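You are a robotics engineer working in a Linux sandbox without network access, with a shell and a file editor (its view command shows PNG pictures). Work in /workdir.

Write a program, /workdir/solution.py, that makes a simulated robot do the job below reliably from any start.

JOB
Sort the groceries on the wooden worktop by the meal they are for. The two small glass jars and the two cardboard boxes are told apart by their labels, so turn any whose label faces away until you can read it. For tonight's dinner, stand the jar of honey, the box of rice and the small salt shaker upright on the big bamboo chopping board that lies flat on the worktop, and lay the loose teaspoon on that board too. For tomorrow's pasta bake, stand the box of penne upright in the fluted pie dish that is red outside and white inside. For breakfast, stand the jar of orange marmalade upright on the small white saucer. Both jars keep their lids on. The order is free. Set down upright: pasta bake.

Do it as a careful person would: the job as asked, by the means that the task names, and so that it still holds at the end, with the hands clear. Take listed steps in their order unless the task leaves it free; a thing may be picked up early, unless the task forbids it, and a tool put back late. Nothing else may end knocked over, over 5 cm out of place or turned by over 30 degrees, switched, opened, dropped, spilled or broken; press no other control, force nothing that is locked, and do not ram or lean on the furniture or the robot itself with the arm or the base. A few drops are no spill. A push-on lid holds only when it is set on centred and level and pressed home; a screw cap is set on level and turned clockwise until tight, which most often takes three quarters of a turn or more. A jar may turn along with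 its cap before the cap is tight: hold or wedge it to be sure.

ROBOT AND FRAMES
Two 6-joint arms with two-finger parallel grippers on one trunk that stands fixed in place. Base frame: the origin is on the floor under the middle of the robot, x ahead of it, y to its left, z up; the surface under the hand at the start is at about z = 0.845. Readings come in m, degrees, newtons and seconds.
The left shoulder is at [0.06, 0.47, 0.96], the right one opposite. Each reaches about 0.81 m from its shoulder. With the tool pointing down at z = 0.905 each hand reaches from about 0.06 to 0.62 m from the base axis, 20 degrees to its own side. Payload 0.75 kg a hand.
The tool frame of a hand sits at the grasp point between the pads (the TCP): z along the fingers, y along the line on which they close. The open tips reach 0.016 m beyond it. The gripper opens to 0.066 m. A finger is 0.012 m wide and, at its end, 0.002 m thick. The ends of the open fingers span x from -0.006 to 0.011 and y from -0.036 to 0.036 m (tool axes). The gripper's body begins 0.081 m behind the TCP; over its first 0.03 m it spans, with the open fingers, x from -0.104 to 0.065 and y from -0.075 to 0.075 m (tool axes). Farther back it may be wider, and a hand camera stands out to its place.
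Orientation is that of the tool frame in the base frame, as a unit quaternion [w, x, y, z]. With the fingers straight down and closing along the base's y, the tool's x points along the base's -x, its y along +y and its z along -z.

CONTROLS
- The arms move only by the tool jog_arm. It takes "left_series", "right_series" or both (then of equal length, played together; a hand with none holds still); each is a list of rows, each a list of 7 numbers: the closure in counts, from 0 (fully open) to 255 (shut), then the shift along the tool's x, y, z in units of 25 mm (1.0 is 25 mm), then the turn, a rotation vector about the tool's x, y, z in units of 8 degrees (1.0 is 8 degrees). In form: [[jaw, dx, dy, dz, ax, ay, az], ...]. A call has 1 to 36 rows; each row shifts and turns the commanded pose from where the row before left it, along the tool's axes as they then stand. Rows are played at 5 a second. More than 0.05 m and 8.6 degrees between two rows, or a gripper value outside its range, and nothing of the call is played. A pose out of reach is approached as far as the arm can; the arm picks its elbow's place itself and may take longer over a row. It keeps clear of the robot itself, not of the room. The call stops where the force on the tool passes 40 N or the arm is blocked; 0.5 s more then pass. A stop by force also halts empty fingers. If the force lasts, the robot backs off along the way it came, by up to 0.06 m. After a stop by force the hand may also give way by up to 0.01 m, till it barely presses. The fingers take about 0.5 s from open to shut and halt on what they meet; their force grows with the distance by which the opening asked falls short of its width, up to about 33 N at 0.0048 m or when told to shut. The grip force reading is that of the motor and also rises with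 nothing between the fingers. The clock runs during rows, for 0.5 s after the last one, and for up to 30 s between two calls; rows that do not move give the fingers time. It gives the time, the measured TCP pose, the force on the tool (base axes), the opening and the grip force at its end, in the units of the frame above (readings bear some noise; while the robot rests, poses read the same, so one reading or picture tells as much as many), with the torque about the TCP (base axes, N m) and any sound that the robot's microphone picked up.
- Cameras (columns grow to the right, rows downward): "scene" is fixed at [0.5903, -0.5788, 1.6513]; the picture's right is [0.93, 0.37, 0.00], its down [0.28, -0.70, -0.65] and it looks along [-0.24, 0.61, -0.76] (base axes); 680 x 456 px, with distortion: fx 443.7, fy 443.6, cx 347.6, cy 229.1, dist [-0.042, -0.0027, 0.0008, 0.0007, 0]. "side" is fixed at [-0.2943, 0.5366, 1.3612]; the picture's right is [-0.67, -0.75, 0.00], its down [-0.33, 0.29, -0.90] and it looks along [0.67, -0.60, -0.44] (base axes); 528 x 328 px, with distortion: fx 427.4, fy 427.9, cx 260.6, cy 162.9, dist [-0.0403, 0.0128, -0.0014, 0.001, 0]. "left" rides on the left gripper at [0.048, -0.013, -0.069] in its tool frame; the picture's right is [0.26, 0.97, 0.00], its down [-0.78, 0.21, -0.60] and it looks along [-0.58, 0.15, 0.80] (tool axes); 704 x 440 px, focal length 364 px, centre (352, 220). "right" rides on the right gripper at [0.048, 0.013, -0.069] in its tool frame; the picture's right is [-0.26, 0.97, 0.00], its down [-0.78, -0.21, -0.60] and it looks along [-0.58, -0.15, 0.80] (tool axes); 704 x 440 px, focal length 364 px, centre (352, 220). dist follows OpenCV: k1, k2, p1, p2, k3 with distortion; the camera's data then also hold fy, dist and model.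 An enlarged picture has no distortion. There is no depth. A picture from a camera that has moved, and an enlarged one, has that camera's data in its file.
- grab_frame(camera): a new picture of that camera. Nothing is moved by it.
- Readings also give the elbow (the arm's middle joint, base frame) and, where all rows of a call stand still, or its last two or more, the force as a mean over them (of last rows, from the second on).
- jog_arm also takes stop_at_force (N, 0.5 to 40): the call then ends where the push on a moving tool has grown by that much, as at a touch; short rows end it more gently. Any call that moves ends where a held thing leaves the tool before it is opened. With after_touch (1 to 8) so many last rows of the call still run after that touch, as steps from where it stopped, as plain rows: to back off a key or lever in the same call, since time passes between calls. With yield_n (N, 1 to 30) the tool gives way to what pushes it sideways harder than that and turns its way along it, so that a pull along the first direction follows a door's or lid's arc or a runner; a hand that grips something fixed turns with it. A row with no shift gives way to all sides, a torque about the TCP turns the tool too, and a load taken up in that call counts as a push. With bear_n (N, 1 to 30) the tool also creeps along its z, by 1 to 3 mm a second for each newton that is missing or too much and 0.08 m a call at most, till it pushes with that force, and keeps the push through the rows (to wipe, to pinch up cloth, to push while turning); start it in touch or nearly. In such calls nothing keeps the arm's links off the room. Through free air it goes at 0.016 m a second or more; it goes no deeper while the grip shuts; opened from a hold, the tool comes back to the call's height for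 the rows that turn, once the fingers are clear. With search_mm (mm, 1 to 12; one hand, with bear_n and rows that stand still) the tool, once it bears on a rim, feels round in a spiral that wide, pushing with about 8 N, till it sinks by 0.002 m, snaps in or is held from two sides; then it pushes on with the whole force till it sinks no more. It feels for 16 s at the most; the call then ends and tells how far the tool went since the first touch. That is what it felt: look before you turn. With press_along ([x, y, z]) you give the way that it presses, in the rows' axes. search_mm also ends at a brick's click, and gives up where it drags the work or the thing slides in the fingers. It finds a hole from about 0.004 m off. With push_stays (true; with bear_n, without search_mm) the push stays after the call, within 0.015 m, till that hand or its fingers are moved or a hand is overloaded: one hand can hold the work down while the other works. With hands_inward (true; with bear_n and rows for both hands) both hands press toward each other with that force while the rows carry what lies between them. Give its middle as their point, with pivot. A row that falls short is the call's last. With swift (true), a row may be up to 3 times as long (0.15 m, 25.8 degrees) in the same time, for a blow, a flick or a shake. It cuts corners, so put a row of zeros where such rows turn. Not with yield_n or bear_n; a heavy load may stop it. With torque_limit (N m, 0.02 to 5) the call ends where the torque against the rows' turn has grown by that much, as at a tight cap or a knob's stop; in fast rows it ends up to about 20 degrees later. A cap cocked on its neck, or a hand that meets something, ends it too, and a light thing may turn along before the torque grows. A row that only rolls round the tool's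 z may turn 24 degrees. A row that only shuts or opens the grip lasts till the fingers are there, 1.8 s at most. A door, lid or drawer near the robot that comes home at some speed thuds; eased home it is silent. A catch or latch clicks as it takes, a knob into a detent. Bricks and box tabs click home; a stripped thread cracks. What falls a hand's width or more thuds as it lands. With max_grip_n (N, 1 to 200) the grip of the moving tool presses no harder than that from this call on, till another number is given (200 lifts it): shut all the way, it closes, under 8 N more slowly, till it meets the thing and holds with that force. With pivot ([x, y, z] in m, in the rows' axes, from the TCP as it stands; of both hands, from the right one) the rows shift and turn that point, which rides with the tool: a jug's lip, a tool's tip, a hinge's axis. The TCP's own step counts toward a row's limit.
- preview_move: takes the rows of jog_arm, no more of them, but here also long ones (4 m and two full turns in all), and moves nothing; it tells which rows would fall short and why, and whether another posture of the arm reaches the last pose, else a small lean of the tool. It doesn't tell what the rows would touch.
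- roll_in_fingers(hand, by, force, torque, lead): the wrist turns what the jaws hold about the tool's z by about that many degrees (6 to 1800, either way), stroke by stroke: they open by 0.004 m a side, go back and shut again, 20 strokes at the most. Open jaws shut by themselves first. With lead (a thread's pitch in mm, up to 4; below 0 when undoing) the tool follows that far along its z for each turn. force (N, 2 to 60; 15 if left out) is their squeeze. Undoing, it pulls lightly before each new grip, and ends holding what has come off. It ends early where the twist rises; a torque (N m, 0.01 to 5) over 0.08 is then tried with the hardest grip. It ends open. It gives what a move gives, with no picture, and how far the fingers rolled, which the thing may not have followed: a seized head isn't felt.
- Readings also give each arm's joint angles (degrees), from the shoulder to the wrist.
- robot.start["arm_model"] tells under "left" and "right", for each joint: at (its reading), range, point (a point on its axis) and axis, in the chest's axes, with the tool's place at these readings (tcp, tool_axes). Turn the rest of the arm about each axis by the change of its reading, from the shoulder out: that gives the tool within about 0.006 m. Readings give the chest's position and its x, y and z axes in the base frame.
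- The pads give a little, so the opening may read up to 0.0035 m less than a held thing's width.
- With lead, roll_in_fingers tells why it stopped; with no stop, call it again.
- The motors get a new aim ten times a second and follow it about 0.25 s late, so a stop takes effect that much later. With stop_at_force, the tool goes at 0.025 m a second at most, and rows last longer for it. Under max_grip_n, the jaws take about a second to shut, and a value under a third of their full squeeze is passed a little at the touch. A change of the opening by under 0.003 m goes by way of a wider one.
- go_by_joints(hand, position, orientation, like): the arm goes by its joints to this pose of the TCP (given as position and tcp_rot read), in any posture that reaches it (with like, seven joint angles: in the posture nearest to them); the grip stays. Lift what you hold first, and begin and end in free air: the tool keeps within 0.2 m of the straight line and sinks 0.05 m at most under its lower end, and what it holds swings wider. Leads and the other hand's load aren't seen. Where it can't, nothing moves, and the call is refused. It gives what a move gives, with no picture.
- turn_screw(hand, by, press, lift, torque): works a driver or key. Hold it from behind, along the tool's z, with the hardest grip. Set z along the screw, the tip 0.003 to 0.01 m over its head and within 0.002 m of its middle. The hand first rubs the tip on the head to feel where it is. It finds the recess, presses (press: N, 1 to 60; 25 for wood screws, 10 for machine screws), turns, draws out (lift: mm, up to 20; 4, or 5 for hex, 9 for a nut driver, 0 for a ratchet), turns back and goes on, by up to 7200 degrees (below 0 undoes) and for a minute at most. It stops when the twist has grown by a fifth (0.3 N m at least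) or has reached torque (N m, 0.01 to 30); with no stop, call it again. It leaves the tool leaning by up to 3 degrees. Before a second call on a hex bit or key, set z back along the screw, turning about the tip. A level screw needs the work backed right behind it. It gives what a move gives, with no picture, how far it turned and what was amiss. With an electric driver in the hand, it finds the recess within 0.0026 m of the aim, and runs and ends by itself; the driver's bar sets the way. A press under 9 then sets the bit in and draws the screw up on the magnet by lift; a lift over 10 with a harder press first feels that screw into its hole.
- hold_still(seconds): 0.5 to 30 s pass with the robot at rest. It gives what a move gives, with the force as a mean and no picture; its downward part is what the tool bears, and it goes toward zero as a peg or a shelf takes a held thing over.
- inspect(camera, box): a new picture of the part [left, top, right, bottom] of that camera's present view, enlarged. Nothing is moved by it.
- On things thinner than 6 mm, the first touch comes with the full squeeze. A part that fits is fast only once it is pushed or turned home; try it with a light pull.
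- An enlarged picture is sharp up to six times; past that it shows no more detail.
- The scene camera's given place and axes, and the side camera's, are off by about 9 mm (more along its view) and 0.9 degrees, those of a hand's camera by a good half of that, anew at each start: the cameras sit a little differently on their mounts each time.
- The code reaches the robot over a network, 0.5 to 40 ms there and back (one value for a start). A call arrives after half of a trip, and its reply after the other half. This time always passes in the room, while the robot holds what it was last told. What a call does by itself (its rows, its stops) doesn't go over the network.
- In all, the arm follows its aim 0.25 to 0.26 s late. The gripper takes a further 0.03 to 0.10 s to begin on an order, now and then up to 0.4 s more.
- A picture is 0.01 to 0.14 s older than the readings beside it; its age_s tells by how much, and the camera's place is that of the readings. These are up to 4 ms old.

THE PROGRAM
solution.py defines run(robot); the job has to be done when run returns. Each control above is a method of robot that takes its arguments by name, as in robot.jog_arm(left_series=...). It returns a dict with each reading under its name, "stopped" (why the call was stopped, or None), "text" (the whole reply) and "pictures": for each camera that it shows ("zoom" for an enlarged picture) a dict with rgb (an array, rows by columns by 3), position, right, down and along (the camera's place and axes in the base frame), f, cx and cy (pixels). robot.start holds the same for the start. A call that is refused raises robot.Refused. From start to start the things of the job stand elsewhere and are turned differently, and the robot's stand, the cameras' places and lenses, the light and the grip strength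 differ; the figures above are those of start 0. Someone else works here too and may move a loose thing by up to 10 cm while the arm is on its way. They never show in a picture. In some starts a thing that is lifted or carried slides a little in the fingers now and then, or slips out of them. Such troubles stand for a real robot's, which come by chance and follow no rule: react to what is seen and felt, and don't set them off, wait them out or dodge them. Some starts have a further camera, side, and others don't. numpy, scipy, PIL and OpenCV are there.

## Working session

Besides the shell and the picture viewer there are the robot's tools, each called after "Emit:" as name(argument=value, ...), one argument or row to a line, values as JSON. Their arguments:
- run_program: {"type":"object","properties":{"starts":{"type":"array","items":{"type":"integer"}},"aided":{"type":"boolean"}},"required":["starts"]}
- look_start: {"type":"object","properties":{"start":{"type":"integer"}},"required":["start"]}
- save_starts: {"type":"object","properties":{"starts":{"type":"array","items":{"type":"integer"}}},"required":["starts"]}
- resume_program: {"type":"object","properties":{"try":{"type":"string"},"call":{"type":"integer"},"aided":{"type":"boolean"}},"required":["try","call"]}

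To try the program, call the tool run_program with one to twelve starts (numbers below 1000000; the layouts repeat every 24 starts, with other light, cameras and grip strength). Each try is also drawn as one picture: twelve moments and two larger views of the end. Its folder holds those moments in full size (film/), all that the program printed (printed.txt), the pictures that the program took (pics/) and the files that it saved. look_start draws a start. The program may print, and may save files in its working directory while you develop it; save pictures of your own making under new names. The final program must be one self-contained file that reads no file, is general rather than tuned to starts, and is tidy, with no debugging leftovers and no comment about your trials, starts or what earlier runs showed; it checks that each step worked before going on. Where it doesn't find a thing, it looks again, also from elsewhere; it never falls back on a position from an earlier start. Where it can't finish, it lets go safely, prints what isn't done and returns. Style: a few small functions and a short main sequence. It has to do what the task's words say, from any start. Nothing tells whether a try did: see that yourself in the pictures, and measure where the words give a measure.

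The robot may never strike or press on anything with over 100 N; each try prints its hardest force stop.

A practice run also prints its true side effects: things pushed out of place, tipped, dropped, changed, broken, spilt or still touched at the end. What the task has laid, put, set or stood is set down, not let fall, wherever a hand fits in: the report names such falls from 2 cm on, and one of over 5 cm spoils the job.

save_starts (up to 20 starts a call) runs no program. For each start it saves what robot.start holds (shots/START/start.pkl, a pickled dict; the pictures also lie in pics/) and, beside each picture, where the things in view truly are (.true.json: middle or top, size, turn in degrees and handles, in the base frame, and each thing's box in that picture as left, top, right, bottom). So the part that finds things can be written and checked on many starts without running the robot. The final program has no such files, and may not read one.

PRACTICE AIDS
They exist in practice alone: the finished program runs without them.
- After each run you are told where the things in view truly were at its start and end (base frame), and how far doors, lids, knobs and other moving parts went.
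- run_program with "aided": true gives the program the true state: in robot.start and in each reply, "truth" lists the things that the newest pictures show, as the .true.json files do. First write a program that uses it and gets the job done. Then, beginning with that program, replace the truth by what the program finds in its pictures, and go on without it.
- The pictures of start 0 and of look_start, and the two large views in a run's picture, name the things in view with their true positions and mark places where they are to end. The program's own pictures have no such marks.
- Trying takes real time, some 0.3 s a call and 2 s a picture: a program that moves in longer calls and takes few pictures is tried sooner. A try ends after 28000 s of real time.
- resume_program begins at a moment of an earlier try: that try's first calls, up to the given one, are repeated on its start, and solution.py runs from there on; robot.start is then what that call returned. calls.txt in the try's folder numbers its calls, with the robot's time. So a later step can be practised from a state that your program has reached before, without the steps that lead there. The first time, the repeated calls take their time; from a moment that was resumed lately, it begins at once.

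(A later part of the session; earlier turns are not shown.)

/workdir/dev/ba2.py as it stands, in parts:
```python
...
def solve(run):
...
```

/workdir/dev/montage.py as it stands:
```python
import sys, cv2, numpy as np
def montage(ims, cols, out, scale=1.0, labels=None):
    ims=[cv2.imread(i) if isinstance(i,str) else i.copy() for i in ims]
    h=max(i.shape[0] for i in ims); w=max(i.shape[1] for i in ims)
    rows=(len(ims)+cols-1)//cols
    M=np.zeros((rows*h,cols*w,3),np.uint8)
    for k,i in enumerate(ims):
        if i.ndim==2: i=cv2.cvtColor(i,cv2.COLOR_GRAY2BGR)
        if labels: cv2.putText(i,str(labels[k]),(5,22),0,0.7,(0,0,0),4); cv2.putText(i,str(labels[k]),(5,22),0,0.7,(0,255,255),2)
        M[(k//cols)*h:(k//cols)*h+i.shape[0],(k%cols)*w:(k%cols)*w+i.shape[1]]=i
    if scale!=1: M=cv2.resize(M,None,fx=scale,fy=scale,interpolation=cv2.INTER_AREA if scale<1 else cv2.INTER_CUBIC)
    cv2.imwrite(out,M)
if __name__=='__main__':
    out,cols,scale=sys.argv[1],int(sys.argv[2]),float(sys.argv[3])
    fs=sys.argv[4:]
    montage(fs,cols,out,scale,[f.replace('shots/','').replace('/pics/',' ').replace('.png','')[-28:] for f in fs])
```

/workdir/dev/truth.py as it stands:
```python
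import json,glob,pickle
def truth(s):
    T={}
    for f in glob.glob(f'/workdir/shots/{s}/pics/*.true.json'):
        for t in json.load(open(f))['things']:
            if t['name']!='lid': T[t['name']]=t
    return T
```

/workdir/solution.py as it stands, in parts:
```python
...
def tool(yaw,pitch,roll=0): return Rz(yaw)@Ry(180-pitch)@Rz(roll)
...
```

```bash
cd /workdir; mkdir -p src; cat > src/a_core.py <<'E'
"""Sort the groceries on the worktop by the meal they are for.

The hand cameras are calibrated on the fingers and on the grain of the worktop. Things are
found in views from above, measured again from close by, carried low and set down by touch.
"""
import itertools
from dataclasses import dataclass, replace

import cv2
import numpy as np
from scipy import ndimage
from scipy.linalg import block_diag
from scipy.optimize import least_squares
from scipy.spatial.transform import Rotation

TABLE = 0.845
UP = np.array([0.0, 0.0, 1.0])


class Setback(Exception):
    """A step did not work out; the job goes on after a fresh look."""


# ---------------------------------------------------------------- kinematics

SIDE = {"left": -1, "right": 1}
UPPER_ARM, FOREARM, HAND, ELBOW_SET = 0.30585, 0.3, 0.1997, 11.23
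JOINT_MIN = np.array([-120, -70, 28, -150, 8, -171])
JOINT_MAX = np.array([120, 66, 160, 150, 122, 171])


def spin(axis, degrees):
    """Rotation matrices about the x (0), y (1) or z (2) axis."""
    angle = np.radians(degrees)
    rot = np.zeros(np.shape(angle) + (3, 3))
    i, k = (axis + 1) % 3, (axis + 2) % 3
    rot[..., axis, axis] = 1
    rot[..., i, i] = rot[..., k, k] = np.cos(angle)
    rot[..., k, i], rot[..., i, k] = np.sin(angle), -np.sin(angle)
    return rot


def tool_axes(heading, lean):
    """Fingers closing level and leaning from straight down toward heading, camera on top."""
    return spin(2, np.add(heading, 180)) @ spin(1, np.add(lean, 180))


def wrap(degrees, period=360):
    return (degrees + period / 2) % period - period / 2


def bearing(vector):
    return np.degrees(np.arctan2(vector[..., 1], vector[..., 0]))


def shoulder(hand):
    return np.array([0.06, -0.47 * SIDE[hand], 0.96])


def forward(hand, joints):
    """TCP position and tool axes for six joint angles."""
    waist, lift, elbow, roll, bend, twist = np.moveaxis(joints, -1, 0)
    base = spin(2, SIDE[hand] * waist)
    upper, fore = base @ spin(1, lift + ELBOW_SET), base @ spin(1, lift + elbow)
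    rot = fore @ spin(2, SIDE[hand] * roll) @ spin(1, bend) @ spin(2, SIDE[hand] * twist)
    return shoulder(hand) + (UPPER_ARM * upper + FOREARM * fore + HAND * rot)[..., 2], rot


def inverse(hand, pos, rot):
    """Joint angles for TCP poses, NaN where the arm is too short."""
    wrist = pos - HAND * rot[..., 2] - shoulder(hand)
    span = np.linalg.norm(wrist, axis=-1)
    with np.errstate(invalid="ignore"):
        slope, near, far = np.degrees(np.arccos([
            wrist[..., 2] / span,
            (span**2 + UPPER_ARM**2 - FOREARM**2) / (2 * span * UPPER_ARM),
            (span**2 + FOREARM**2 - UPPER_ARM**2) / (2 * span * FOREARM)]))
    rest = spin(1, -slope - far) @ spin(2, -bearing(wrist)) @ rot
    return np.stack([
        SIDE[hand] * bearing(wrist), slope - near - ELBOW_SET, near + far + ELBOW_SET,
        SIDE[hand] * bearing(rest[..., 2]), np.degrees(np.arccos(rest[..., 2, 2].clip(-1, 1))),
        SIDE[hand] * bearing(rest[..., 2, :] * [-1, 1, 1])], -1)


def reachable(joints):
    return ((joints > JOINT_MIN) & (joints < JOINT_MAX)).all(-1)


def straight(start, end, step, turn_step):
    """Poses along the straight line between two poses, both ends included."""
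    turn = Rotation.from_matrix(end[1] @ start[1].T).as_rotvec(degrees=True)
    count = max(np.linalg.norm(end[0] - start[0]) / step, np.linalg.norm(turn) / turn_step)
    share = np.linspace(0, 1, int(count) + 2)[:, None]
    return (start[0] + share * (end[0] - start[0]),
            Rotation.from_rotvec(share * turn, degrees=True).as_matrix() @ start[1])


# ---------------------------------------------------------------- pictures

OPENING = 0.0662
# Outline of an open finger as its camera sees it (tool axes): back, tip and inner edge.
FINGER_EDGES = np.array([[[16.06, 48.84, -20], [9.85, 36.26, 10]],
                         [[8, 32.56, 13.83], [1, 32.56, 13.83]],
                         [[-1.94, 32.93, 10], [-16.13, 36.79, -30]]]) / 1000
FINGER_SHAPE = np.array([[22.3, 61.4, -50], [9.6, 34.6, 13.9], [9.6, 32.5, 13.9],
                         [-0.6, 32.5, 13.9], [-30.3, 40.7, -70], [-10, 80, -70]]) / 1000
JOINT_OFFSET = np.array([0.7, 0.7, 0.7, 3.0, 3.0, 3.0])
JOINT_PLAY = np.array([0.15, 0.15, 0.2, 0.6, 0.6, 0.6])


def ramp(value, zero, one):
    return np.clip((value - zero) / (one - zero), 0, 1)


def colour_classes(rgb):
    """How much each pixel looks like each kind of surface, from 0 to 1."""
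    smooth = cv2.GaussianBlur(rgb.astype(np.float32) / 255, (0, 0), 0.7)
    hue, sat, val = cv2.split(cv2.cvtColor(smooth, cv2.COLOR_RGB2HSV))
    yellow = (smooth[..., 1] - smooth[..., 2]) / (smooth[..., 0] + 0.01)
    gold = np.maximum(ramp(yellow, 0.42, 0.52), ramp(hue, 35, 41) * ramp(sat, 0.3, 0.45))
    gold *= ramp(hue, 62, 54) * ramp(val, 0.25, 0.4)
    grey = ramp(sat, 0.46, 0.26) * ramp(val, 0.1, 0.2)
    ink = ramp(sat, 0.2, 0.35) * ramp(val, 0.1, 0.16)
    green = ink * ramp(hue, 60, 75) * ramp(hue, 140, 125)
    teal = ink * ramp(hue, 135, 150) * ramp(hue, 215, 200)
    white = ramp(sat, 0.42, 0.26) * ramp(val, 0.3, 0.5)
    wood = ramp(abs(hue - 30), 10, 6) * ramp(abs(sat - 0.6), 0.26, 0.18) * ramp(val, 0.25, 0.35)
    return {"gold": gold, "grey": grey, "white": white, "green": green, "teal": teal,
            "card": np.minimum(white + green + teal, 1), "dark": ramp(val, 0.6, 0.35),
            "wood": wood, "bright": val}


class View:
    """A hand camera's picture, placed by the joint readings plus their estimated errors."""

    def __init__(self, arm, picture):
        self.arm, self.rgb = arm, picture["rgb"]
        self.joints, self.width = arm.joints, arm.width
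        self.focal, self.centre = picture["f"], np.array([picture["cx"], picture["cy"]]) - 0.5
        self.place(arm.errors)
        self.classes = colour_classes(self.rgb)
        self.clear = self.beside_fingers()
        self.rays, self.descriptors = self.grain_features()

    def place(self, errors):
        self.errors = errors
        self.tcp, self.tool = forward(self.arm.name, self.joints + errors)
        self.pos, self.rot = self.tcp + self.tool @ self.arm.eye[0], self.tool @ self.arm.eye[1]

    def project(self, points):
        local = (points - self.pos) @ self.rot
        return self.centre + self.focal * local[..., :2] / np.maximum(local[..., 2:], 1e-3)

    def beside_fingers(self):
        mask = np.ones(self.rgb.shape[:2], np.float32)
        for side in (1, -1):
            finger = (FINGER_SHAPE - [0, (OPENING - self.width) / 2, 0]) * [1, side, 1]
            cv2.fillPoly(mask, [self.project(self.tcp + finger @ self.tool.T).astype(np.int32)], 0)
        return cv2.erode(mask, np.ones((9, 9)), borderValue=0)

    def grain_features(self):
        """Features of the wood grain, found in the picture as laid flat on the worktop."""
        plane = grid(0.001, TABLE, (0.15, 0.9), (-0.65, 0.65))
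        pixels = self.project(plane)
        wood = cv2.blur(self.classes["wood"] * self.clear, (9, 9)) > 0.8
        grey = cv2.cvtColor(self.rgb, cv2.COLOR_RGB2GRAY)
        grey = cv2.GaussianBlur(grey, (0, 0), 0.0003 * self.focal / (self.pos[2] - TABLE))
        points, descriptors = cv2.SIFT_create(2500, 3, 0.01, 20).detectAndCompute(
            sample(grey, pixels), sample(wood.astype(np.uint8), pixels))
        spots = np.array([[p.pt[1] - 0.25, p.pt[0] - 0.25, 0] for p in points]).reshape(-1, 3)
        return (plane[0, 0] + 0.001 * spots - self.pos) @ self.rot, descriptors

    def grain_places(self):
        rays = self.rays @ self.rot.T
        return self.pos[:2] + rays[:, :2] * (TABLE - self.pos[2]) / rays[:, 2:]


def grid(step, z, xs, ys):
    return np.stack(np.meshgrid(np.arange(*xs, step), np.arange(*ys, step), z, indexing="ij"),
                    -1)[:, :, 0]


def sample(image, pixels):
    return cv2.remap(image, np.clip(pixels, -9, 9999).astype(np.float32), None, cv2.INTER_LINEAR)


def eye_from_fingers(pictures, eye):
    """The camera's true place on the hand, from the outline of the open fingers."""
    red = np.percentile([p["rgb"][..., 0] for p in pictures], 75, axis=0)
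    labels, _ = ndimage.label(red > 110)
    room = labels == np.bincount(labels[labels > 0]).argmax()
    distance = np.where(room, ndimage.distance_transform_edt(room) - 0.5,
                        0.5 - ndimage.distance_transform_edt(~room))
    points = np.linspace(FINGER_EDGES[:, 0], FINGER_EDGES[:, 1], 30).reshape(-1, 3)
    points = np.vstack([points, points * [1, -1, 1]])
    focal, centre = pictures[0]["f"], [pictures[0]["cy"] - 0.5, pictures[0]["cx"] - 0.5]

    def moved(change):
        return eye[0] + change[:3], Rotation.from_rotvec(change[3:]).as_matrix() @ eye[1]

    def misfit(change, stiffness):
        pos, rot = moved(change)
        local = (points - pos) @ rot
        pixels = centre + focal * local[:, 1::-1] / local[:, 2:]
        off = ndimage.map_coordinates(distance, pixels.T, order=1, mode="nearest")
        return np.r_[off, change[3:] * stiffness]

    rough = least_squares(misfit, np.zeros(6), x_scale=0.01, args=(1e4,))
    return moved(least_squares(misfit, rough.x, x_scale=0.01, loss="soft_l1", args=(100,)).x)


def match_grain(one, other, gate):
    """Indices of the grain features that two views share."""
    if min(len(one.rays), len(other.rays)) >= 12:
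        found = cv2.BFMatcher().knnMatch(one.descriptors, other.descriptors, 2)
        pairs = np.array([(a.queryIdx, a.trainIdx) for a, b in found
                          if a.distance < 0.85 * b.distance], int).reshape(-1, 2)
        here, there = one.grain_places()[pairs[:, 0]], other.grain_places()[pairs[:, 1]]
        near = np.linalg.norm(here - there, axis=1) < gate
        if near.sum() >= 12:
            _, agree = cv2.findHomography(1000 * here[near], 1000 * there[near], cv2.RANSAC, 1.5)
            if agree is not None and agree.sum() >= 12:
                return pairs[near][agree.ravel() > 0].T
    return np.zeros((2, 0), int)


def grain_slopes(view):
    """How a view's features move on the worktop for each degree of joint error."""
    errors, places, slopes = view.errors, view.grain_places(), []
    for nudge in 0.01 * np.eye(6):
        view.place(errors + nudge)
        slopes.append((view.grain_places() - places) / 0.01)
    view.place(errors)
    return np.stack(slopes, -1)


def register(views, anchors, spread, gate):
    """Adjust the views' joint errors till their wood grain agrees, also with the anchors'."""
    every = views + anchors
    links = [(i, k, *match_grain(every[i], every[k], gate))
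             for i in range(len(views)) for k in range(i + 1, len(every))]
    prior, first, size = np.linalg.inv(spread), np.ravel([v.errors for v in views]), len(spread)
    change = np.zeros(size)
    for tolerance in np.geomspace(gate / 2, 0.0005, 12):
        places, slopes = [v.grain_places() for v in every], [grain_slopes(v) for v in views]
        slopes += [np.zeros((len(v.rays), 2, 6)) for v in anchors]
        normal, pull = np.zeros((6 * len(every),) * 2), np.zeros(6 * len(every))
        for i, k, mine, theirs in links:
            gap = places[i][mine] - places[k][theirs]
            weight = 1 / (tolerance**2 + (gap**2).sum(1)) / (1 + len(mine) / 20)
            weight *= (tolerance / 0.0007) ** 2
            slope = np.concatenate([slopes[i][mine], -slopes[k][theirs]], -1)
            index = np.r_[6 * i:6 * i + 6, 6 * k:6 * k + 6]
            normal[np.ix_(index, index)] += np.einsum("n,nij,nik->jk", weight, slope, slope)
            pull[index] -= np.einsum("n,nij,ni->j", weight, slope, gap)
        change += np.linalg.solve(normal[:size, :size] + prior, pull[:size] - prior @ change)
        for view, errors in zip(views, (first + change).reshape(-1, 6)):
            view.place(errors)
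    return sum(len(link[2]) for link in links)


# ---------------------------------------------------------------- arms

FRICTION = np.array([0.2, 0.8, 0.48, 0.25, 0.25, 0.25])  # degrees by which a joint trails its aim
SAG = np.array([0, 0.88, 0.33, 0, 0, 0])
SHUT = 255


class Arm:
    """One arm, moved in true poses: joint errors, sag and friction are allowed for."""

    def __init__(self, robot, name):
        self.robot, self.name = robot, name
        self.errors, self.sag, self.jaw = np.zeros(6), SAG.copy(), 0
        self.read(robot.start)
        self.aim = pos, rot = forward(name, self.joints)
        camera = robot.start["pictures"][name]
        axes = Rotation.from_matrix(np.transpose([camera[k] for k in ("right", "down", "along")]))
        self.eye = rot.T @ (camera["position"] - pos), rot.T @ axes.as_matrix()

    def read(self, reply):
        rot = Rotation.from_quat(np.roll(reply[f"{self.name}_tcp_rot"], -1)).as_matrix()
        coarse = np.delete(reply[f"{self.name}_joint angles"], 2)
        fine = inverse(self.name, np.array(reply[f"{self.name}_position"]), rot)
        self.joints = fine if abs(fine - coarse).max() < 1 else coarse
        self.width = reply[f"{self.name}_gripper_width"]
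        self.force = np.array(reply.get(f"{self.name}_mean force", reply[f"{self.name}_ft_force"]))

    def pose(self):
        return forward(self.name, self.joints + self.errors)

    def swing(self, pos, rot):
        """Go to a pose by the joints; only for free air."""
        joints = inverse(self.name, pos, rot) - self.errors - self.sag
        joints = np.clip(joints, JOINT_MIN - 1, JOINT_MAX + 1)
        aim = forward(self.name, joints)
        reply = self.robot.go_by_joints(
            hand=self.name, position=aim[0].tolist(), like=np.insert(joints, 2, 0).tolist(),
            orientation=np.roll(Rotation.from_matrix(aim[1]).as_quat(), 1).tolist())
        self.finish(reply, aim)

    def finish(self, reply, aim):
        self.read(reply)
        halted = reply["stopped"] or "out of reach" in reply["text"]
        self.aim = forward(self.name, self.joints) if halted else aim
        return not halted

    def play(self, joints, **options):
        """Aim at these joint angles in turn, five a second. False if that was cut short."""
        for first in range(0, len(joints), 36):
            rows, aim = [], self.aim
            for pos, rot in zip(*forward(self.name, joints[first:first + 36])):
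                turn = Rotation.from_matrix(aim[1].T @ rot).as_rotvec(degrees=True)
                rows.append([self.jaw, *((pos - aim[0]) @ aim[1] / 0.025).tolist(),
                             *(turn / 8).tolist()])
                aim = pos, rot
            if not self.finish(self.robot.jog_arm(**{f"{self.name}_series": rows}, **options), aim):
                return False
        return True

    def follow(self, positions, rotations, relax=True, **options):
        """Track a path, leading each joint by its friction, and end with the joints at ease."""
        joints = inverse(self.name, positions, rotations) - self.errors
        if np.isnan(joints).any() or abs(np.diff(joints, axis=0)).max() > 90:
            raise Setback(f"the {self.name} arm cannot reach along its way")
        lead, aims = np.zeros(6), []
        for before, now in zip(joints, joints[1:]):
            lead = np.clip(lead + (now - before) / 0.1, -1, 1)
            aims.append(now + lead * FRICTION)
        if relax:
            aims += [aims[-1], joints[-1]]
        return self.play(np.array(aims) - self.sag, **options)

    def move(self, pos, rot, step=0.02, **options):
        return self.follow(*straight(self.pose(), (pos, rot), step, 5), **options)

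    def grip(self, jaw, **options):
        self.jaw = jaw
        rows = [[jaw, 0, 0, 0, 0, 0, 0]] * 3
        self.read(self.robot.jog_arm(**{f"{self.name}_series": rows}, **options))

    def picture(self):
        self.read(self.robot.hold_still(seconds=0.5))
        return self.robot.grab_frame(camera=self.name)["pictures"][self.name]


# Poses of the left hand as x, y, z, heading and lean; those of the right are mirrored.
REST = (0.25, 0.47, 1.28, -35, 40)
LOOKOUTS = [(0.29, 0.13, 1.33, -25, 55), (0.35, 0.31, 1.35, 10, 45), (0.39, 0.24, 1.35, -15, 50),
            (0.44, 0.36, 1.33, -40, 50), (0.38, 0.38, 1.33, -65, 55), (0.34, 0.45, 1.31, -40, 55)]


def lookout(hand, x, y, z, heading, lean):
    return np.array([x, -SIDE[hand] * y, z]), tool_axes(-SIDE[hand] * heading, lean)
E
cat > dev/wrap.py <<'E'


# ---- development wrapper
import pickle as _pickle, time as _time, traceback as _tb
np.set_printoptions(suppress=True, linewidth=200, precision=4)
class _Logger:
    def __init__(s, robot): s._r=robot; s.start=robot.start; s.Refused=robot.Refused; s.log=[('start',{},robot.start)]
    def __getattr__(s, n):
        def f(**k):
            try: r=getattr(s._r,n)(**k)
            except s.Refused as e: s.log.append((n,k,str(e))); raise
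            q=dict(r); q['pictures']={c:{**p,'rgb':None} for c,p in r.get('pictures',{}).items()}
            s.log.append((n,k,q)); s.last=r
            if r.get('truth'): s.truth={**getattr(s,'truth',{}),**{t['name']:t for t in r['truth']}}
            ex={a:r[a] for a in r if a not in s.start and 'mean' not in a and 'allow' not in a and a not in('taken','truth') and 'times' not in a}
            if r['stopped'] or ex: print('   [call %d %s]'%(len(s.log)-1,n), r['stopped'], ex)
            return r
        return f
_run=run
def run(robot):
    L=_Logger(robot); t=_time.time()
    try: _run(L)
    except Exception: print(_tb.format_exc())
    _pickle.dump(L.log,open('log.pkl','wb')); print('real s %.0f cpu %.0f'%(_time.time()-t,_time.process_time()))
E
cat > dev/t_survey.py <<'E'

def run(robot):
    arms=[Arm(robot,h) for h in SIDE]; views=[]
    for arm in arms: arm.swing(*lookout(arm.name,*LOOKOUTS[-1]))
    for arm in arms:
        shots=[]
        for l in LOOKOUTS:
            arm.swing(*lookout(arm.name,*l)); p=arm.picture(); shots.append((p,arm.joints))
        e=arm.eye; arm.eye=eye_from_fingers([s[0] for s in shots],arm.eye)
        for p,j in shots: arm.joints=j; views.append(View(arm,p))
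    n=len(LOOKOUTS); S=np.kron(np.ones((n,n)),np.diag(JOINT_OFFSET**2))+np.kron(np.eye(n),np.diag(JOINT_PLAY**2))
    print(register(views,[],block_diag(S,S),0.12))
    for arm in arms:
        E=np.array([v.errors for v in views if v.arm is arm]); print(E.mean(0).round(2),E.std(0).round(2),arm.eye[0])
E
cat src/a_core.py dev/t_survey.py dev/wrap.py > solution.py; python3 -c "import solution"
```

```text
(no output)
```

Emit:
run_program(
  starts=[0],
  aided=true,
)

```text
start 0: the program ran to its end; ended at 2 s after 1 calls; force stops 0; side effects: none; picture: runs/005_start0/film.png
truly, at the start (base frame, m): honey jar middle [0.346, 0.219, 0.893], turned -96.0 degrees; bamboo chopping board middle [0.59, 0.22, 0.854], turned -90.0 degrees; fragrant rice box middle [0.336, 0.334, 0.93], turned -77.0 degrees; salt shaker middle [0.341, 0.06, 0.889], turned -16.0 degrees; teaspoon middle [0.239, 0.139, 0.852], turned -67.0 degrees; pasta box middle [0.433, -0.104, 0.94], turned 92.0 degrees; pie dish middle [0.622, -0.107, 0.867], turned 179.0 degrees; orange marmalade jar middle [0.293, -0.242, 0.896], turned 141.0 degrees; saucer middle [0.272, -0.069, 0.855], turned -7.0 degrees; lid middle [0.346, 0.219, 0.937], turned -96.0 degrees; lid middle [0.293, -0.242, 0.944], turned 141.0 degrees; sponge middle [0.52, -0.32, 0.861]; egg middle [0.3, 0.61, 0.866], turned -90.0 degrees
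truly, at the end (base frame, m): honey jar middle [0.346, 0.219, 0.893], turned -96.0 degrees; bamboo chopping board middle [0.59, 0.22, 0.854], turned -90.0 degrees; fragrant rice box middle [0.336, 0.334, 0.93], turned -77.0 degrees; salt shaker middle [0.341, 0.06, 0.889], turned -16.0 degrees; teaspoon middle [0.239, 0.139, 0.852], turned -67.0 degrees; pasta box middle [0.433, -0.104, 0.94], turned 92.0 degrees; pie dish middle [0.622, -0.107, 0.867], turned 179.0 degrees; orange marmalade jar middle [0.293, -0.242, 0.896], turned 141.0 degrees; saucer middle [0.272, -0.069, 0.855], turned -7.0 degrees; lid middle [0.293, -0.242, 0.944], turned 141.0 degrees; lid middle [0.346, 0.219, 0.937], turned -96.0 degrees; sponge middle [0.52, -0.32, 0.861]
Traceback (most recent call last):
  File "solution.py", line 390, in run
    try: _run(L)
         ~~~~^^^
  File "solution.py", line 358, in run
    for arm in arms: arm.swing(*lookout(arm.name,*LOOKOUTS[-1]))
                     ~~~~~~~~~^^^^^^^^^^^^^^^^^^^^^^^^^^^^^^^^^^
  File "solution.py", line 297, in swing
    reply = self.robot.go_by_joints(
  File "solution.py", line 382, in f
    if r.get('truth'): s.truth={**getattr(s,'truth',{}),**{t['name']:t for t in r['truth']}}
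                               ^^^^^^^^^^^^^^^^^^^^^^^^^^^^^^^^^^^^^^^^^^^^^^^^^^^^^^^^^^^^^
TypeError: 'function' object is not a mapping

real s 2 cpu 0
```

```bash
cd /workdir; sed -i "s/s.log=\[('start',{},robot.start)\]/s.log=[('start',{},robot.start)]; s.truth={t['name']:t for t in robot.start.get('truth',[])}/; s/{\*\*getattr(s,'truth',{}),/{**s.truth,/" dev/wrap.py
python3 - <<'E'
s=open('/workdir/dev/t_survey.py').read()
s=s.replace("    for arm in arms: arm.swing(*lookout(arm.name,*LOOKOUTS[-1]))\n","""    for arm in arms:
        pos,rot=arm.pose(); out=(pos-shoulder(arm.name))*[1,1,0]
        arm.move(shoulder(arm.name)+out*0.3/np.linalg.norm(out)+0.23*UP,rot,step=.04)
        arm.swing(*lookout(arm.name,*LOOKOUTS[-1]))
""")
open('/workdir/dev/t_survey.py','w').write(s)
E
cat src/a_core.py dev/t_survey.py dev/wrap.py > solution.py
```

```text
(no output)
```

Emit:
run_program(
  starts=[0],
  aided=true,
)

```text
start 0: the program ran to its end; ended at 50 s after 40 calls; force stops 0; side effects: none; picture: runs/006_start0/film.png
truly, at the start (base frame, m): honey jar middle [0.346, 0.219, 0.893], turned -96.0 degrees; bamboo chopping board middle [0.59, 0.22, 0.854], turned -90.0 degrees; fragrant rice box middle [0.336, 0.334, 0.93], turned -77.0 degrees; salt shaker middle [0.341, 0.06, 0.889], turned -16.0 degrees; teaspoon middle [0.239, 0.139, 0.852], turned -67.0 degrees; pasta box middle [0.433, -0.104, 0.94], turned 92.0 degrees; pie dish middle [0.622, -0.107, 0.867], turned 179.0 degrees; orange marmalade jar middle [0.293, -0.242, 0.896], turned 141.0 degrees; saucer middle [0.272, -0.069, 0.855], turned -7.0 degrees; lid middle [0.346, 0.219, 0.937], turned -96.0 degrees; lid middle [0.293, -0.242, 0.944], turned 141.0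 degrees; sponge middle [0.52, -0.32, 0.861]; egg middle [0.3, 0.61, 0.866], turned -90.0 degrees
truly, at the end (base frame, m): honey jar middle [0.346, 0.219, 0.893], turned -96.0 degrees; bamboo chopping board middle [0.59, 0.22, 0.854], turned -90.0 degrees; fragrant rice box middle [0.336, 0.334, 0.93], turned -77.0 degrees; salt shaker middle [0.341, 0.06, 0.889], turned -16.0 degrees; teaspoon middle [0.239, 0.139, 0.852], turned -67.0 degrees; pasta box middle [0.433, -0.104, 0.94], turned 92.0 degrees; pie dish middle [0.622, -0.107, 0.867], turned 179.0 degrees; orange marmalade jar middle [0.293, -0.242, 0.896], turned 141.0 degrees; saucer middle [0.272, -0.069, 0.855], turned -7.0 degrees; spray bottle trigger middle [0.515, -0.458, 1.07], turned to -0.0 degrees (shut 0.0, open 20.0); lid middle [0.293, -0.242, 0.944], turned 141.0 degrees; spray bottle middle [0.55, -0.47, 0.98], turned -20.0 degrees; lid middle [0.346, 0.219, 0.937], turned -96.0 degrees
truly, parts that move: spray bottle trigger turns from 0 (shut) to 20 (open) degrees: -0 at the start, -0 to -0 on the way, -0 at the end
6709
[-0.26 -0.07  0.21  2.07  1.04 -0.21] [0.04 0.13 0.23 0.51 0.46 0.25] [ 0.0472 -0.0084 -0.0743]
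[ 0.19 -0.41 -0.29 -0.02  0.88  0.12] [0.08 0.14 0.24 0.68 0.14 0.67] [ 0.0403  0.0147 -0.0705]
real s 44 cpu 7
```

```bash
cd /workdir; python3 dev/montage.py view/a.jpg 4 0.68 $(ls runs/006_start0/pics/*.png | grep -v /000_)
```

```text
(no output)
```

View /workdir/view/a.jpg

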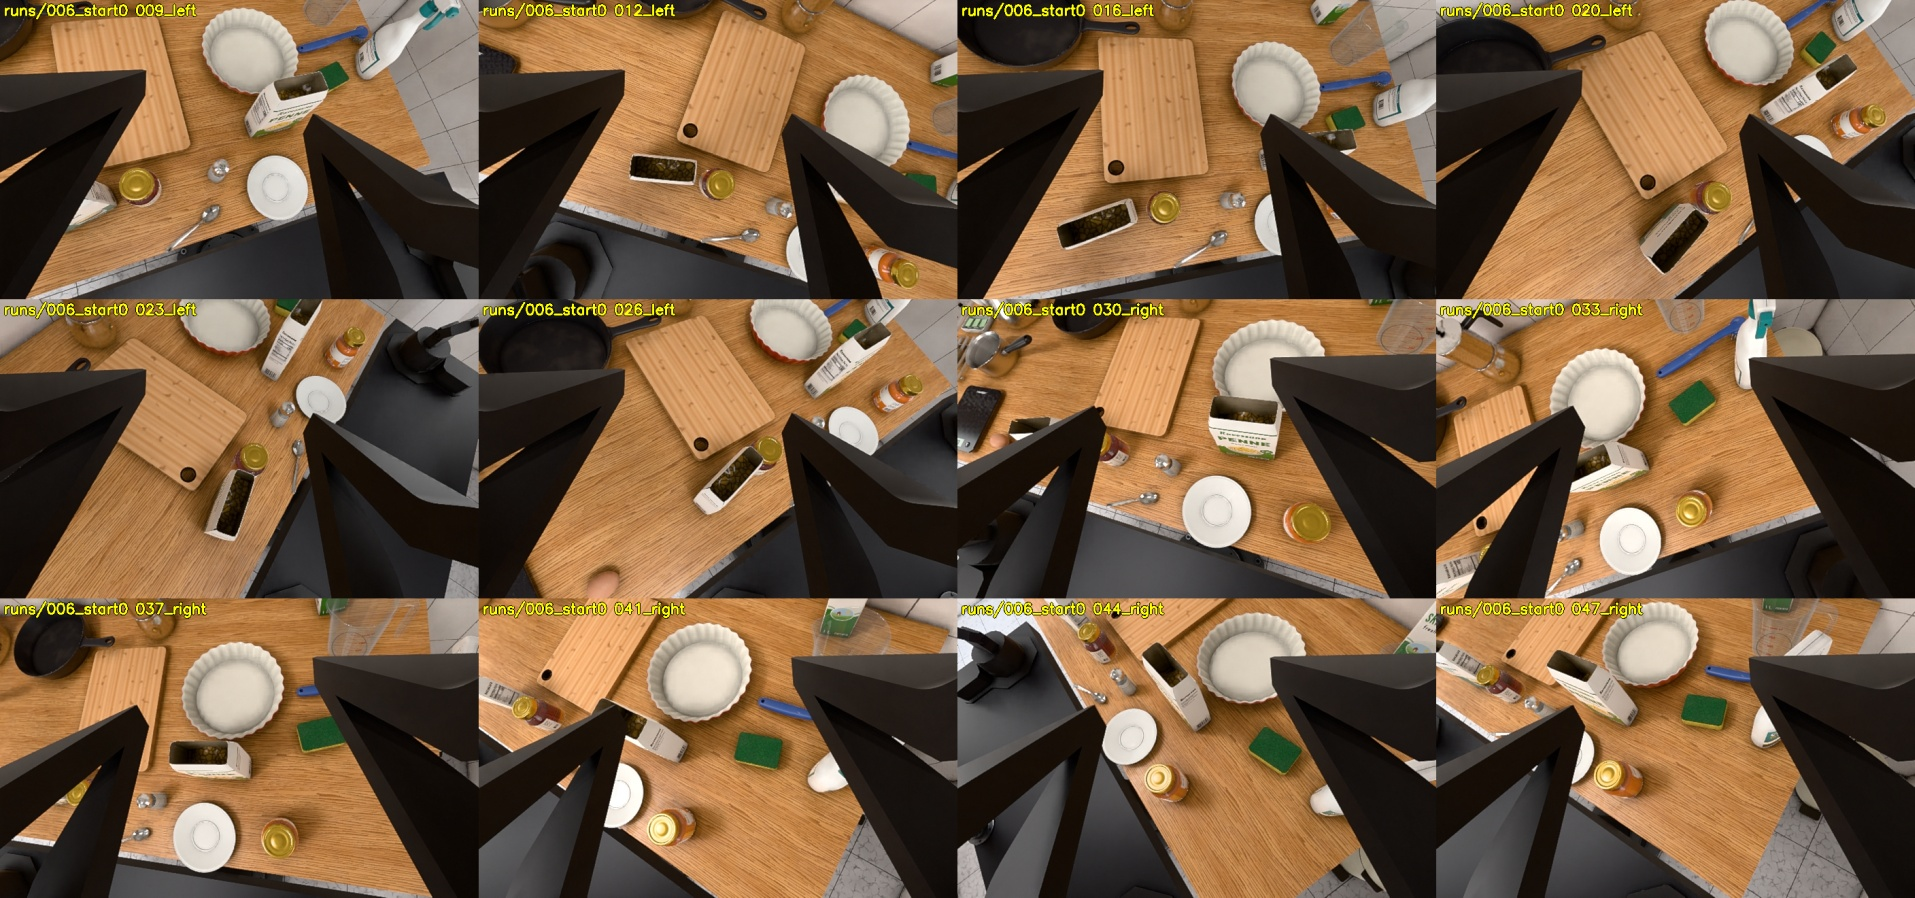

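```bash
cd /workdir; cat > src/b_things.py <<'E'


# ---------------------------------------------------------------- things

def rings(*profile):
    """Points of a round body from (radius, height) pairs."""
    round_ = spin(2, np.arange(0, 360, 6))[..., 0]
    return np.vstack([radius * round_ + height * UP for radius, height in profile])


def slab(length, width, *heights):
    return np.array(list(itertools.product((-length / 2, length / 2), (-width / 2, width / 2),
                                           heights)))


@dataclass(eq=False)
class Thing:
    name: str
    form: str
    size: tuple
    parts: list             # convex parts as (colour class, points)
    ink: str = None         # the colour class that tells it from its like
    floor: float = 0.0      # height at which things stand on it
    pos: np.ndarray = None  # middle of its foot
    yaw: float = 0.0
    match: float = 0.0

    @property
    def round(self):
        return self.size[0] == self.size[1]

    def placed(self, points):
        return self.pos + points @ spin(2, self.yaw).T

    def hull(self):
        length, width, height = self.size
        if self.round:
            return rings((width / 2, 0), (width / 2, height))
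        return slab(length, width, 0, height)

    def beyond_rim(self, points):
        """Level distance from its footprint, negative inside."""
        local = abs((points - self.pos) @ spin(2, self.yaw))[..., :2]
        if self.round:
            return np.linalg.norm(local, axis=-1) - self.size[0] / 2
        over = local - np.array(self.size[:2]) / 2
        return np.linalg.norm(over.clip(0), axis=-1) + over.max(-1).clip(max=0)

    def distance(self, points):
        beside, above = self.beyond_rim(points), points[..., 2] - self.pos[2] - self.size[2]
        return np.hypot(beside.clip(0), above.clip(0)) + np.maximum(beside, above).clip(max=0)


def carton(name, length, width, height, ink):
    parts = [("dark", slab(length, width, height)), ("card", slab(length, width, 0, height))]
    return Thing(name, "box", (length, width, height), parts, ink)


def jar(name, width, height, lid, ink):
    parts = [("gold", rings((lid / 2, height - 0.014), (lid / 2, height - 0.0015)))]
    return Thing(name, "jar", (width, width, height), parts, ink)


SPOON_BOWL = rings((1, 0.009)) * [0.0225, 0.0145, 1] + [0.0475, 0, 0]
SPOON_HANDLE = np.array([[-0.07, -0.005, 0.004], [-0.07, 0.005, 0.004],
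                         [0.025, -0.0025, 0.01], [0.025, 0.0025, 0.01]])
# Tall things come first, as they hide the others.
KINDS = [
    carton("penne", 0.122, 0.056, 0.19, "green"),
    carton("rice", 0.115, 0.048, 0.17, "teal"),
    jar("marmalade", 0.072, 0.106, 0.061, "orange"),
    jar("honey", 0.07, 0.099, 0.0598, "amber"),
    Thing("pie dish", "base", (0.253, 0.253, 0.045), [("white", rings((0.123, 0.045)))], "red", 0.008),
    Thing("saucer", "base", (0.149, 0.149, 0.02), [("white", rings((0.0745, 0.019)))], floor=0.008),
    Thing("salt", "shaker", (0.042, 0.042, 0.088),
          [("grey", rings((0.017, 0.075), (0.013, 0.084), (0.004, 0.088))),
           ("grey", rings((0.018, 0.004), (0.016, 0.052)))]),
    Thing("board", "base", (0.36, 0.238, 0.018), [("bright", slab(0.36, 0.238, 0.018))], floor=0.018),
    Thing("teaspoon", "spoon", (0.14, 0.029, 0.014), [("grey", SPOON_BOWL), ("grey", SPOON_HANDLE)]),
]


def floor_height(points, things):
    """Height of what a thing would stand on at these places."""
    height = np.full(points.shape[:-1], TABLE)
    for base in things:
        if base.floor:
            height = np.where(base.beyond_rim(points) < 0, TABLE + base.floor, height)
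    return height


def silhouette(thing, view):
    mask = np.zeros(view.clear.shape, np.float32)
    pixels = view.project(thing.placed(thing.hull())).clip(-9999, 9999).astype(np.int32)
    return cv2.fillConvexPoly(mask, cv2.convexHull(pixels), 1)


def outline(thing, points, view):
    """Points along a part's outline in a view, with their outward directions in the picture."""
    corners = thing.placed(points)
    corners = corners[cv2.convexHull(view.project(corners).astype(np.float32),
                                     returnPoints=False).ravel()]
    corners = np.vstack([corners, corners[:1]])
    run_up = np.r_[0, np.linalg.norm(np.diff(corners, axis=0), axis=1).cumsum()]
    at = (np.arange(80) + 0.5) / 80 * run_up[-1]
    along = np.diff(view.project(corners), axis=0)[np.searchsorted(run_up, at) - 1]
    outward = along[:, ::-1] * [1, -1] / np.linalg.norm(along, axis=1, keepdims=True)
    return np.transpose([np.interp(at, run_up, c) for c in corners.T]), outward


def edge_evidence(thing, view, clear, reach):
    """For outline points: the edge strength at 41 offsets, and the offset for a change of pose."""
    for colour, points in thing.parts:
        spots, outward = outline(thing, points, view)
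        pixels = view.project(spots)
        stride = np.maximum(reach / 12 * view.focal / np.linalg.norm(spots - view.pos, axis=1), 0.5)
        line = pixels[:, None] + np.arange(-25, 26)[:, None] * (stride[:, None] * outward)[:, None]
        seen = sample(clear, line)[:, 18:33].min(1) > 0.9
        strength = ndimage.correlate1d(sample(view.classes[colour], line),
                                       [0.2] * 5 + [0] + [-0.2] * 5)
        strength *= ndimage.minimum_filter1d(sample(clear, line), 11)
        motions = [*np.eye(3), np.radians(np.cross(UP, spots - thing.pos))]
        shifts = [((view.project(spots + 1e-4 * m) - pixels) * outward).sum(1) / 1e-4 / stride
                  for m in motions]
        yield strength[seen, 5:-5].clip(0), np.transpose(shifts)[seen]


def fit(thing, views, masks=None, reach=0.01, free_height=False):
    """Shift and turn a thing till its outline lies on the edges in the views."""
    masks = masks or [view.clear for view in views]
    for span in (reach, reach / 2, reach / 5, reach / 15):
        found = [e for v, m in zip(views, masks) for e in edge_evidence(thing, v, m, span)]
        strength, shifts = (np.vstack(column) for column in zip(*found))
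        if len(strength) < 15:
            return replace(thing, match=0.0)
        steps = np.linspace(-span, span, 9)
        turns = [0] if thing.round else np.degrees(steps / (thing.size[0] / 2))
        changes = np.array(list(itertools.product(steps, steps, steps if free_height else [0], turns)))
        offsets = changes @ shifts.T + 20
        rows = np.broadcast_to(np.arange(len(strength)), offsets.shape)
        scores = sample(strength, np.stack([offsets, rows], -1)).mean(1)
        best = changes[scores.argmax()]
        thing = replace(thing, pos=thing.pos + best[:3], yaw=thing.yaw + best[3], match=scores.max())
    return thing


CELL = 0.0025


def stencils(kind, yaw):
    """For each part, a filter that weighs its footprint against a band around it."""
    half = int(np.hypot(*kind.size[:2]) / 2 / CELL) + 7
    for _, points in kind.parts:
        cells = (points @ spin(2, yaw).T)[:, 1::-1] / CELL + half
        inside = cv2.fillConvexPoly(np.zeros((2 * half + 1,) * 2, np.float32),
                                    cv2.convexHull(cells.round().astype(np.int32)), 1)
        band = cv2.dilate(inside, cv2.getStructuringElement(cv2.MORPH_ELLIPSE, (11, 11))) - inside
        yield inside / inside.sum() - band / band.sum()


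def candidates(kind, views, masks, bases):
    """The few places where the views agree best with a kind of thing."""
    cells = grid(CELL, TABLE, (0.13, 0.95), (-0.58, 0.62))
    cells[..., 2] = floor_height(cells, bases)
    layers = []
    for colour, points in kind.parts:
        pixels = [view.project(cells + points[:, 2].mean() * UP) for view in views]
        votes = sum(sample(v.classes[colour] * m, p) for v, m, p in zip(views, masks, pixels))
        layers.append(votes / (sum(sample(m, p) for m, p in zip(masks, pixels)) + 0.3))
    yaws = [0] if kind.round else range(0, 360 if kind.form == "spoon" else 180, 6)
    scores = np.array([np.min([cv2.filter2D(layer, -1, stencil) for layer, stencil
                               in zip(layers, stencils(kind, yaw))], 0) for yaw in yaws])
    best = scores.max(0)
    peaks = np.argwhere(best == ndimage.maximum_filter(best, 21))
    for i, k in peaks[np.argsort(-best[tuple(peaks.T)])[:4]]:
        yield replace(kind, pos=cells[i, k], yaw=yaws[scores[:, i, k].argmax()], match=best[i, k])


def ink_share(thing, views):
    masks = [silhouette(thing, view) * view.clear for view in views]
    inked = sum((view.classes[thing.ink] * mask).sum() for view, mask in zip(views, masks))
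    return inked / (sum(mask.sum() for mask in masks) + 1)
E
python3 - <<'E'
s=open('/workdir/src/a_core.py').read()
s=s.replace('''    return {"gold": gold,''','''    orange = ramp(hue, 14, 18) * ramp(hue, 28, 25) * ramp(sat, 0.7, 0.8) * ramp(val, 0.45, 0.55)
    red = ramp(abs(wrap(hue - 3)), 16, 12) * ramp(sat, 0.35, 0.5)
    return {"gold": gold,''').replace('''"wood": wood, "bright": val}''','''"wood": wood, "bright": 2 * val, "orange": orange, "red": red}''')
open('/workdir/src/a_core.py','w').write(s)
E
sed -i 's/"amber"/"red"/' src/b_things.py
cat > dev/off.py <<'E'
"""offline helpers: load the sources and a run's log"""
import sys,glob,pickle,types,os,time; sys.path.insert(0,'/workdir/dev')
import numpy as np, cv2
from montage import montage
from truth import truth
np.set_printoptions(suppress=True,linewidth=200,precision=3)
S=types.ModuleType('S'); sys.modules['S']=S
_src=''.join(open(f).read() for f in sorted(glob.glob('/workdir/src/*.py'))); open('/tmp/S.py','w').write(_src)
exec(compile(_src,'/tmp/S.py','exec'),S.__dict__)
NAMES={'penne':'pasta box','rice':'fragrant rice box','marmalade':'orange marmalade jar','honey':'honey jar','pie dish':'pie dish','saucer':'saucer','salt':'salt shaker','board':'bamboo chopping board','teaspoon':'teaspoon'}
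def load(run):
    d=f'/workdir/runs/{run}'; log=pickle.load(open(d+'/log.pkl','rb'))
    fs=sorted((f for f in glob.glob(d+'/pics/*.png') if '/000_' not in f),key=lambda f:int(os.path.basename(f).split('_')[0])); i=0
    for n,k,r in log[1:]:
        if isinstance(r,dict):
            for c,p in r['pictures'].items(): p['file']=fs[i]; i+=1
    return log
def pic(p): return {**p,'rgb':cv2.imread(p['file'])[...,::-1].copy()} if p['rgb'] is None else p
class Replay:
    class Refused(Exception): pass
    def __init__(s,run): s.log=load(run); s.start=s.log[0][2]; s.i=0
    def __getattr__(s,n):
        def f(**k):
            s.i+=1; m,_,r=s.log[s.i]; assert m==n,(s.i,m,n)
            if isinstance(r,str): raise s.Refused(r)
            return {**r,'pictures':{c:pic(p) for c,p in r['pictures'].items()}}
        return f
def draw(view,things,im=None):
    im=view.rgb[...,::-1].copy() if im is None else im
    for t in things:
        for c,p in t.parts:
            for u in view.project(S.outline(t,p,view)[0]):
                if abs(u).max()<2000: cv2.circle(im,(int(u[0]*16),int(u[1]*16)),16,(255,0,0),-1,cv2.LINE_AA,4)
    return im
E
cat > dev/t1.py <<'E'
from off import *
log=load('006_start0'); rb=Replay('006_start0'); arms={h:S.Arm(rb,h) for h in S.SIDE}; views=[]
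for h,arm in arms.items():
    sh=[(pic(r['pictures'][h]),log[i-1][2]) for i,(n,k,r) in enumerate(log) if n=='grab_frame' and h in r['pictures']]
    arm.eye=S.eye_from_fingers([s[0] for s in sh],arm.eye)
    for p,r in sh+[(rb.start['pictures'][h],rb.start)]: arm.read(r); views.append(S.View(arm,p))
n=7; C=np.kron(np.ones((n,n)),np.diag(S.JOINT_OFFSET**2))+np.kron(np.eye(n),np.diag(S.JOINT_PLAY**2))
print(S.register(views,[],S.block_diag(C,C),0.12)); print(np.array([v.errors for v in views])[[0,6,7,13]])
T=truth(0); masks=[v.clear for v in views]; found=[]
for kind in S.KINDS:
    t0=time.time(); t=T[NAMES[kind.name]]; print(kind.name); L=[]
    for c in S.candidates(kind,views,masks,[] if kind.floor else found):
        f=S.fit(c,views,masks); e=(f.pos[:2]-t['centre'][:2])*1e3; L.append((np.hypot(*e),f))
        print('   cand %.2f fit %.2f ink %.3f'%(c.match,f.match,S.ink_share(f,views) if f.ink else 0),e.round(1),round(S.wrap(f.yaw-t['yaw']),1))
    f=min(L,key=lambda a:a[0])[1]; found.append(f); print('   %.1fs'%(time.time()-t0))
    if f.name!='board': masks=[m*(1-cv2.dilate(S.silhouette(f,v),np.ones((5,5)))) for m,v in zip(masks,views)]
montage([draw(views[i],found) for i in (0,2,7,6)],2,'/workdir/view/a.jpg',1.3)
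E
cd dev; python3 t1.py
```

```text
7519
[[-0.628  0.061 -0.926  2.907  1.672 -0.891]
 [-0.764  0.346 -0.644  3.81   2.196 -0.938]
 [ 0.238 -0.437 -0.204  0.98   0.817 -0.061]
 [ 0.357 -0.376  0.031  1.807  0.647  0.997]]
penne
   cand 0.41 fit 0.20 ink 0.050 [-12.2  -4. ] -1.4
   cand 0.31 fit 0.14 ink 0.000 [-120.   441.5] 13.2
   cand 0.20 fit 0.07 ink 0.000 [-238.5  528. ] -2.5
   cand 0.14 fit 0.03 ink 0.000 [ -72.2 -476.2] 24.5
   1.2s
rice
   cand 0.28 fit 0.21 ink 0.000 [-16.7  -3.5] 179.2
   cand 0.21 fit 0.08 ink 0.000 [-142.7  125. ] 166.8
   cand 0.15 fit 0.06 ink 0.000 [ 500.2 -273.6] 120.6
   cand 0.14 fit 0.06 ink 0.001 [ 126.  -669.8] -179.5
   1.2s
marmalade
   cand 0.73 fit 0.35 ink 0.005 [ 37.  461.5] -141.0
   cand 0.67 fit 0.48 ink 0.079 [-11.  -6.] -141.0
   cand 0.11 fit 0.07 ink 0.000 [182.   73.2] -141.0
   cand 0.05 fit 0.03 ink 0.000 [205.8 805.7] -141.0
   0.3s
honey
   cand 0.80 fit 0.50 ink 0.100 [-13.5  -1.5] 96.0
   cand 0.13 fit 0.08 ink 0.001 [ 132.3 -394.8] 96.0
   cand 0.05 fit 0.03 ink 0.000 [157.8 356. ] 96.0
   cand 0.05 fit 0.04 ink 0.000 [ 126. -550.] 96.0
   0.3s
pie dish
   cand 0.77 fit 0.40 ink 0.006 [-15.7  -8. ] -179.0
   cand 0.33 fit 0.06 ink 0.000 [-402.2   -3.2] -179.0
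   cand 0.32 fit 0.06 ink 0.000 [-384.7   67.2] -179.0
   cand 0.31 fit 0.07 ink 0.000 [308.8 131.8] -179.0
   0.3s
saucer
   cand 0.80 fit 0.56 ink 0.000 [-13.   -6.5] 7.0
   cand 0.37 fit 0.31 ink 0.000 [690.7 681.3] 7.0
   cand 0.32 fit 0.14 ink 0.000 [ 292.5 -385. ] 7.0
   cand 0.32 fit 0.09 ink 0.000 [ -29.1 -528.7] 7.0
   0.2s
salt
   cand 0.44 fit 0.50 ink 0.000 [-14.   -5.5] 16.0
   cand 0.21 fit 0.21 ink 0.000 [ 524.8 -384.5] 16.0
   cand 0.20 fit 0.17 ink 0.000 [ 168.8 -518.5] 16.0
   cand 0.19 fit 0.01 ink 0.000 [ 566.8 -284.8] 16.0
   0.5s
board
   cand 0.47 fit 0.21 ink 0.000 [-16.2   2. ] 90.8
   cand 0.47 fit 0.11 ink 0.000 [-213.1 -136.1] -90.4
   cand 0.42 fit 0.04 ink 0.000 [-133.9 -106.8] 178.0
   cand 0.41 fit 0.06 ink 0.000 [-72.2 -77.7] -166.9
   0.6s
teaspoon
   cand 0.57 fit 0.71 ink 0.000 [-16.  -5.] 1.0
   cand 0.32 fit 0.21 ink 0.000 [673.4 227.9] 155.5
   cand 0.30 fit 0.20 ink 0.000 [-49.8 300.1] -22.9
   cand 0.29 fit 0.21 ink 0.000 [ -44.5 -103.3] -21.4
   1.5s
```

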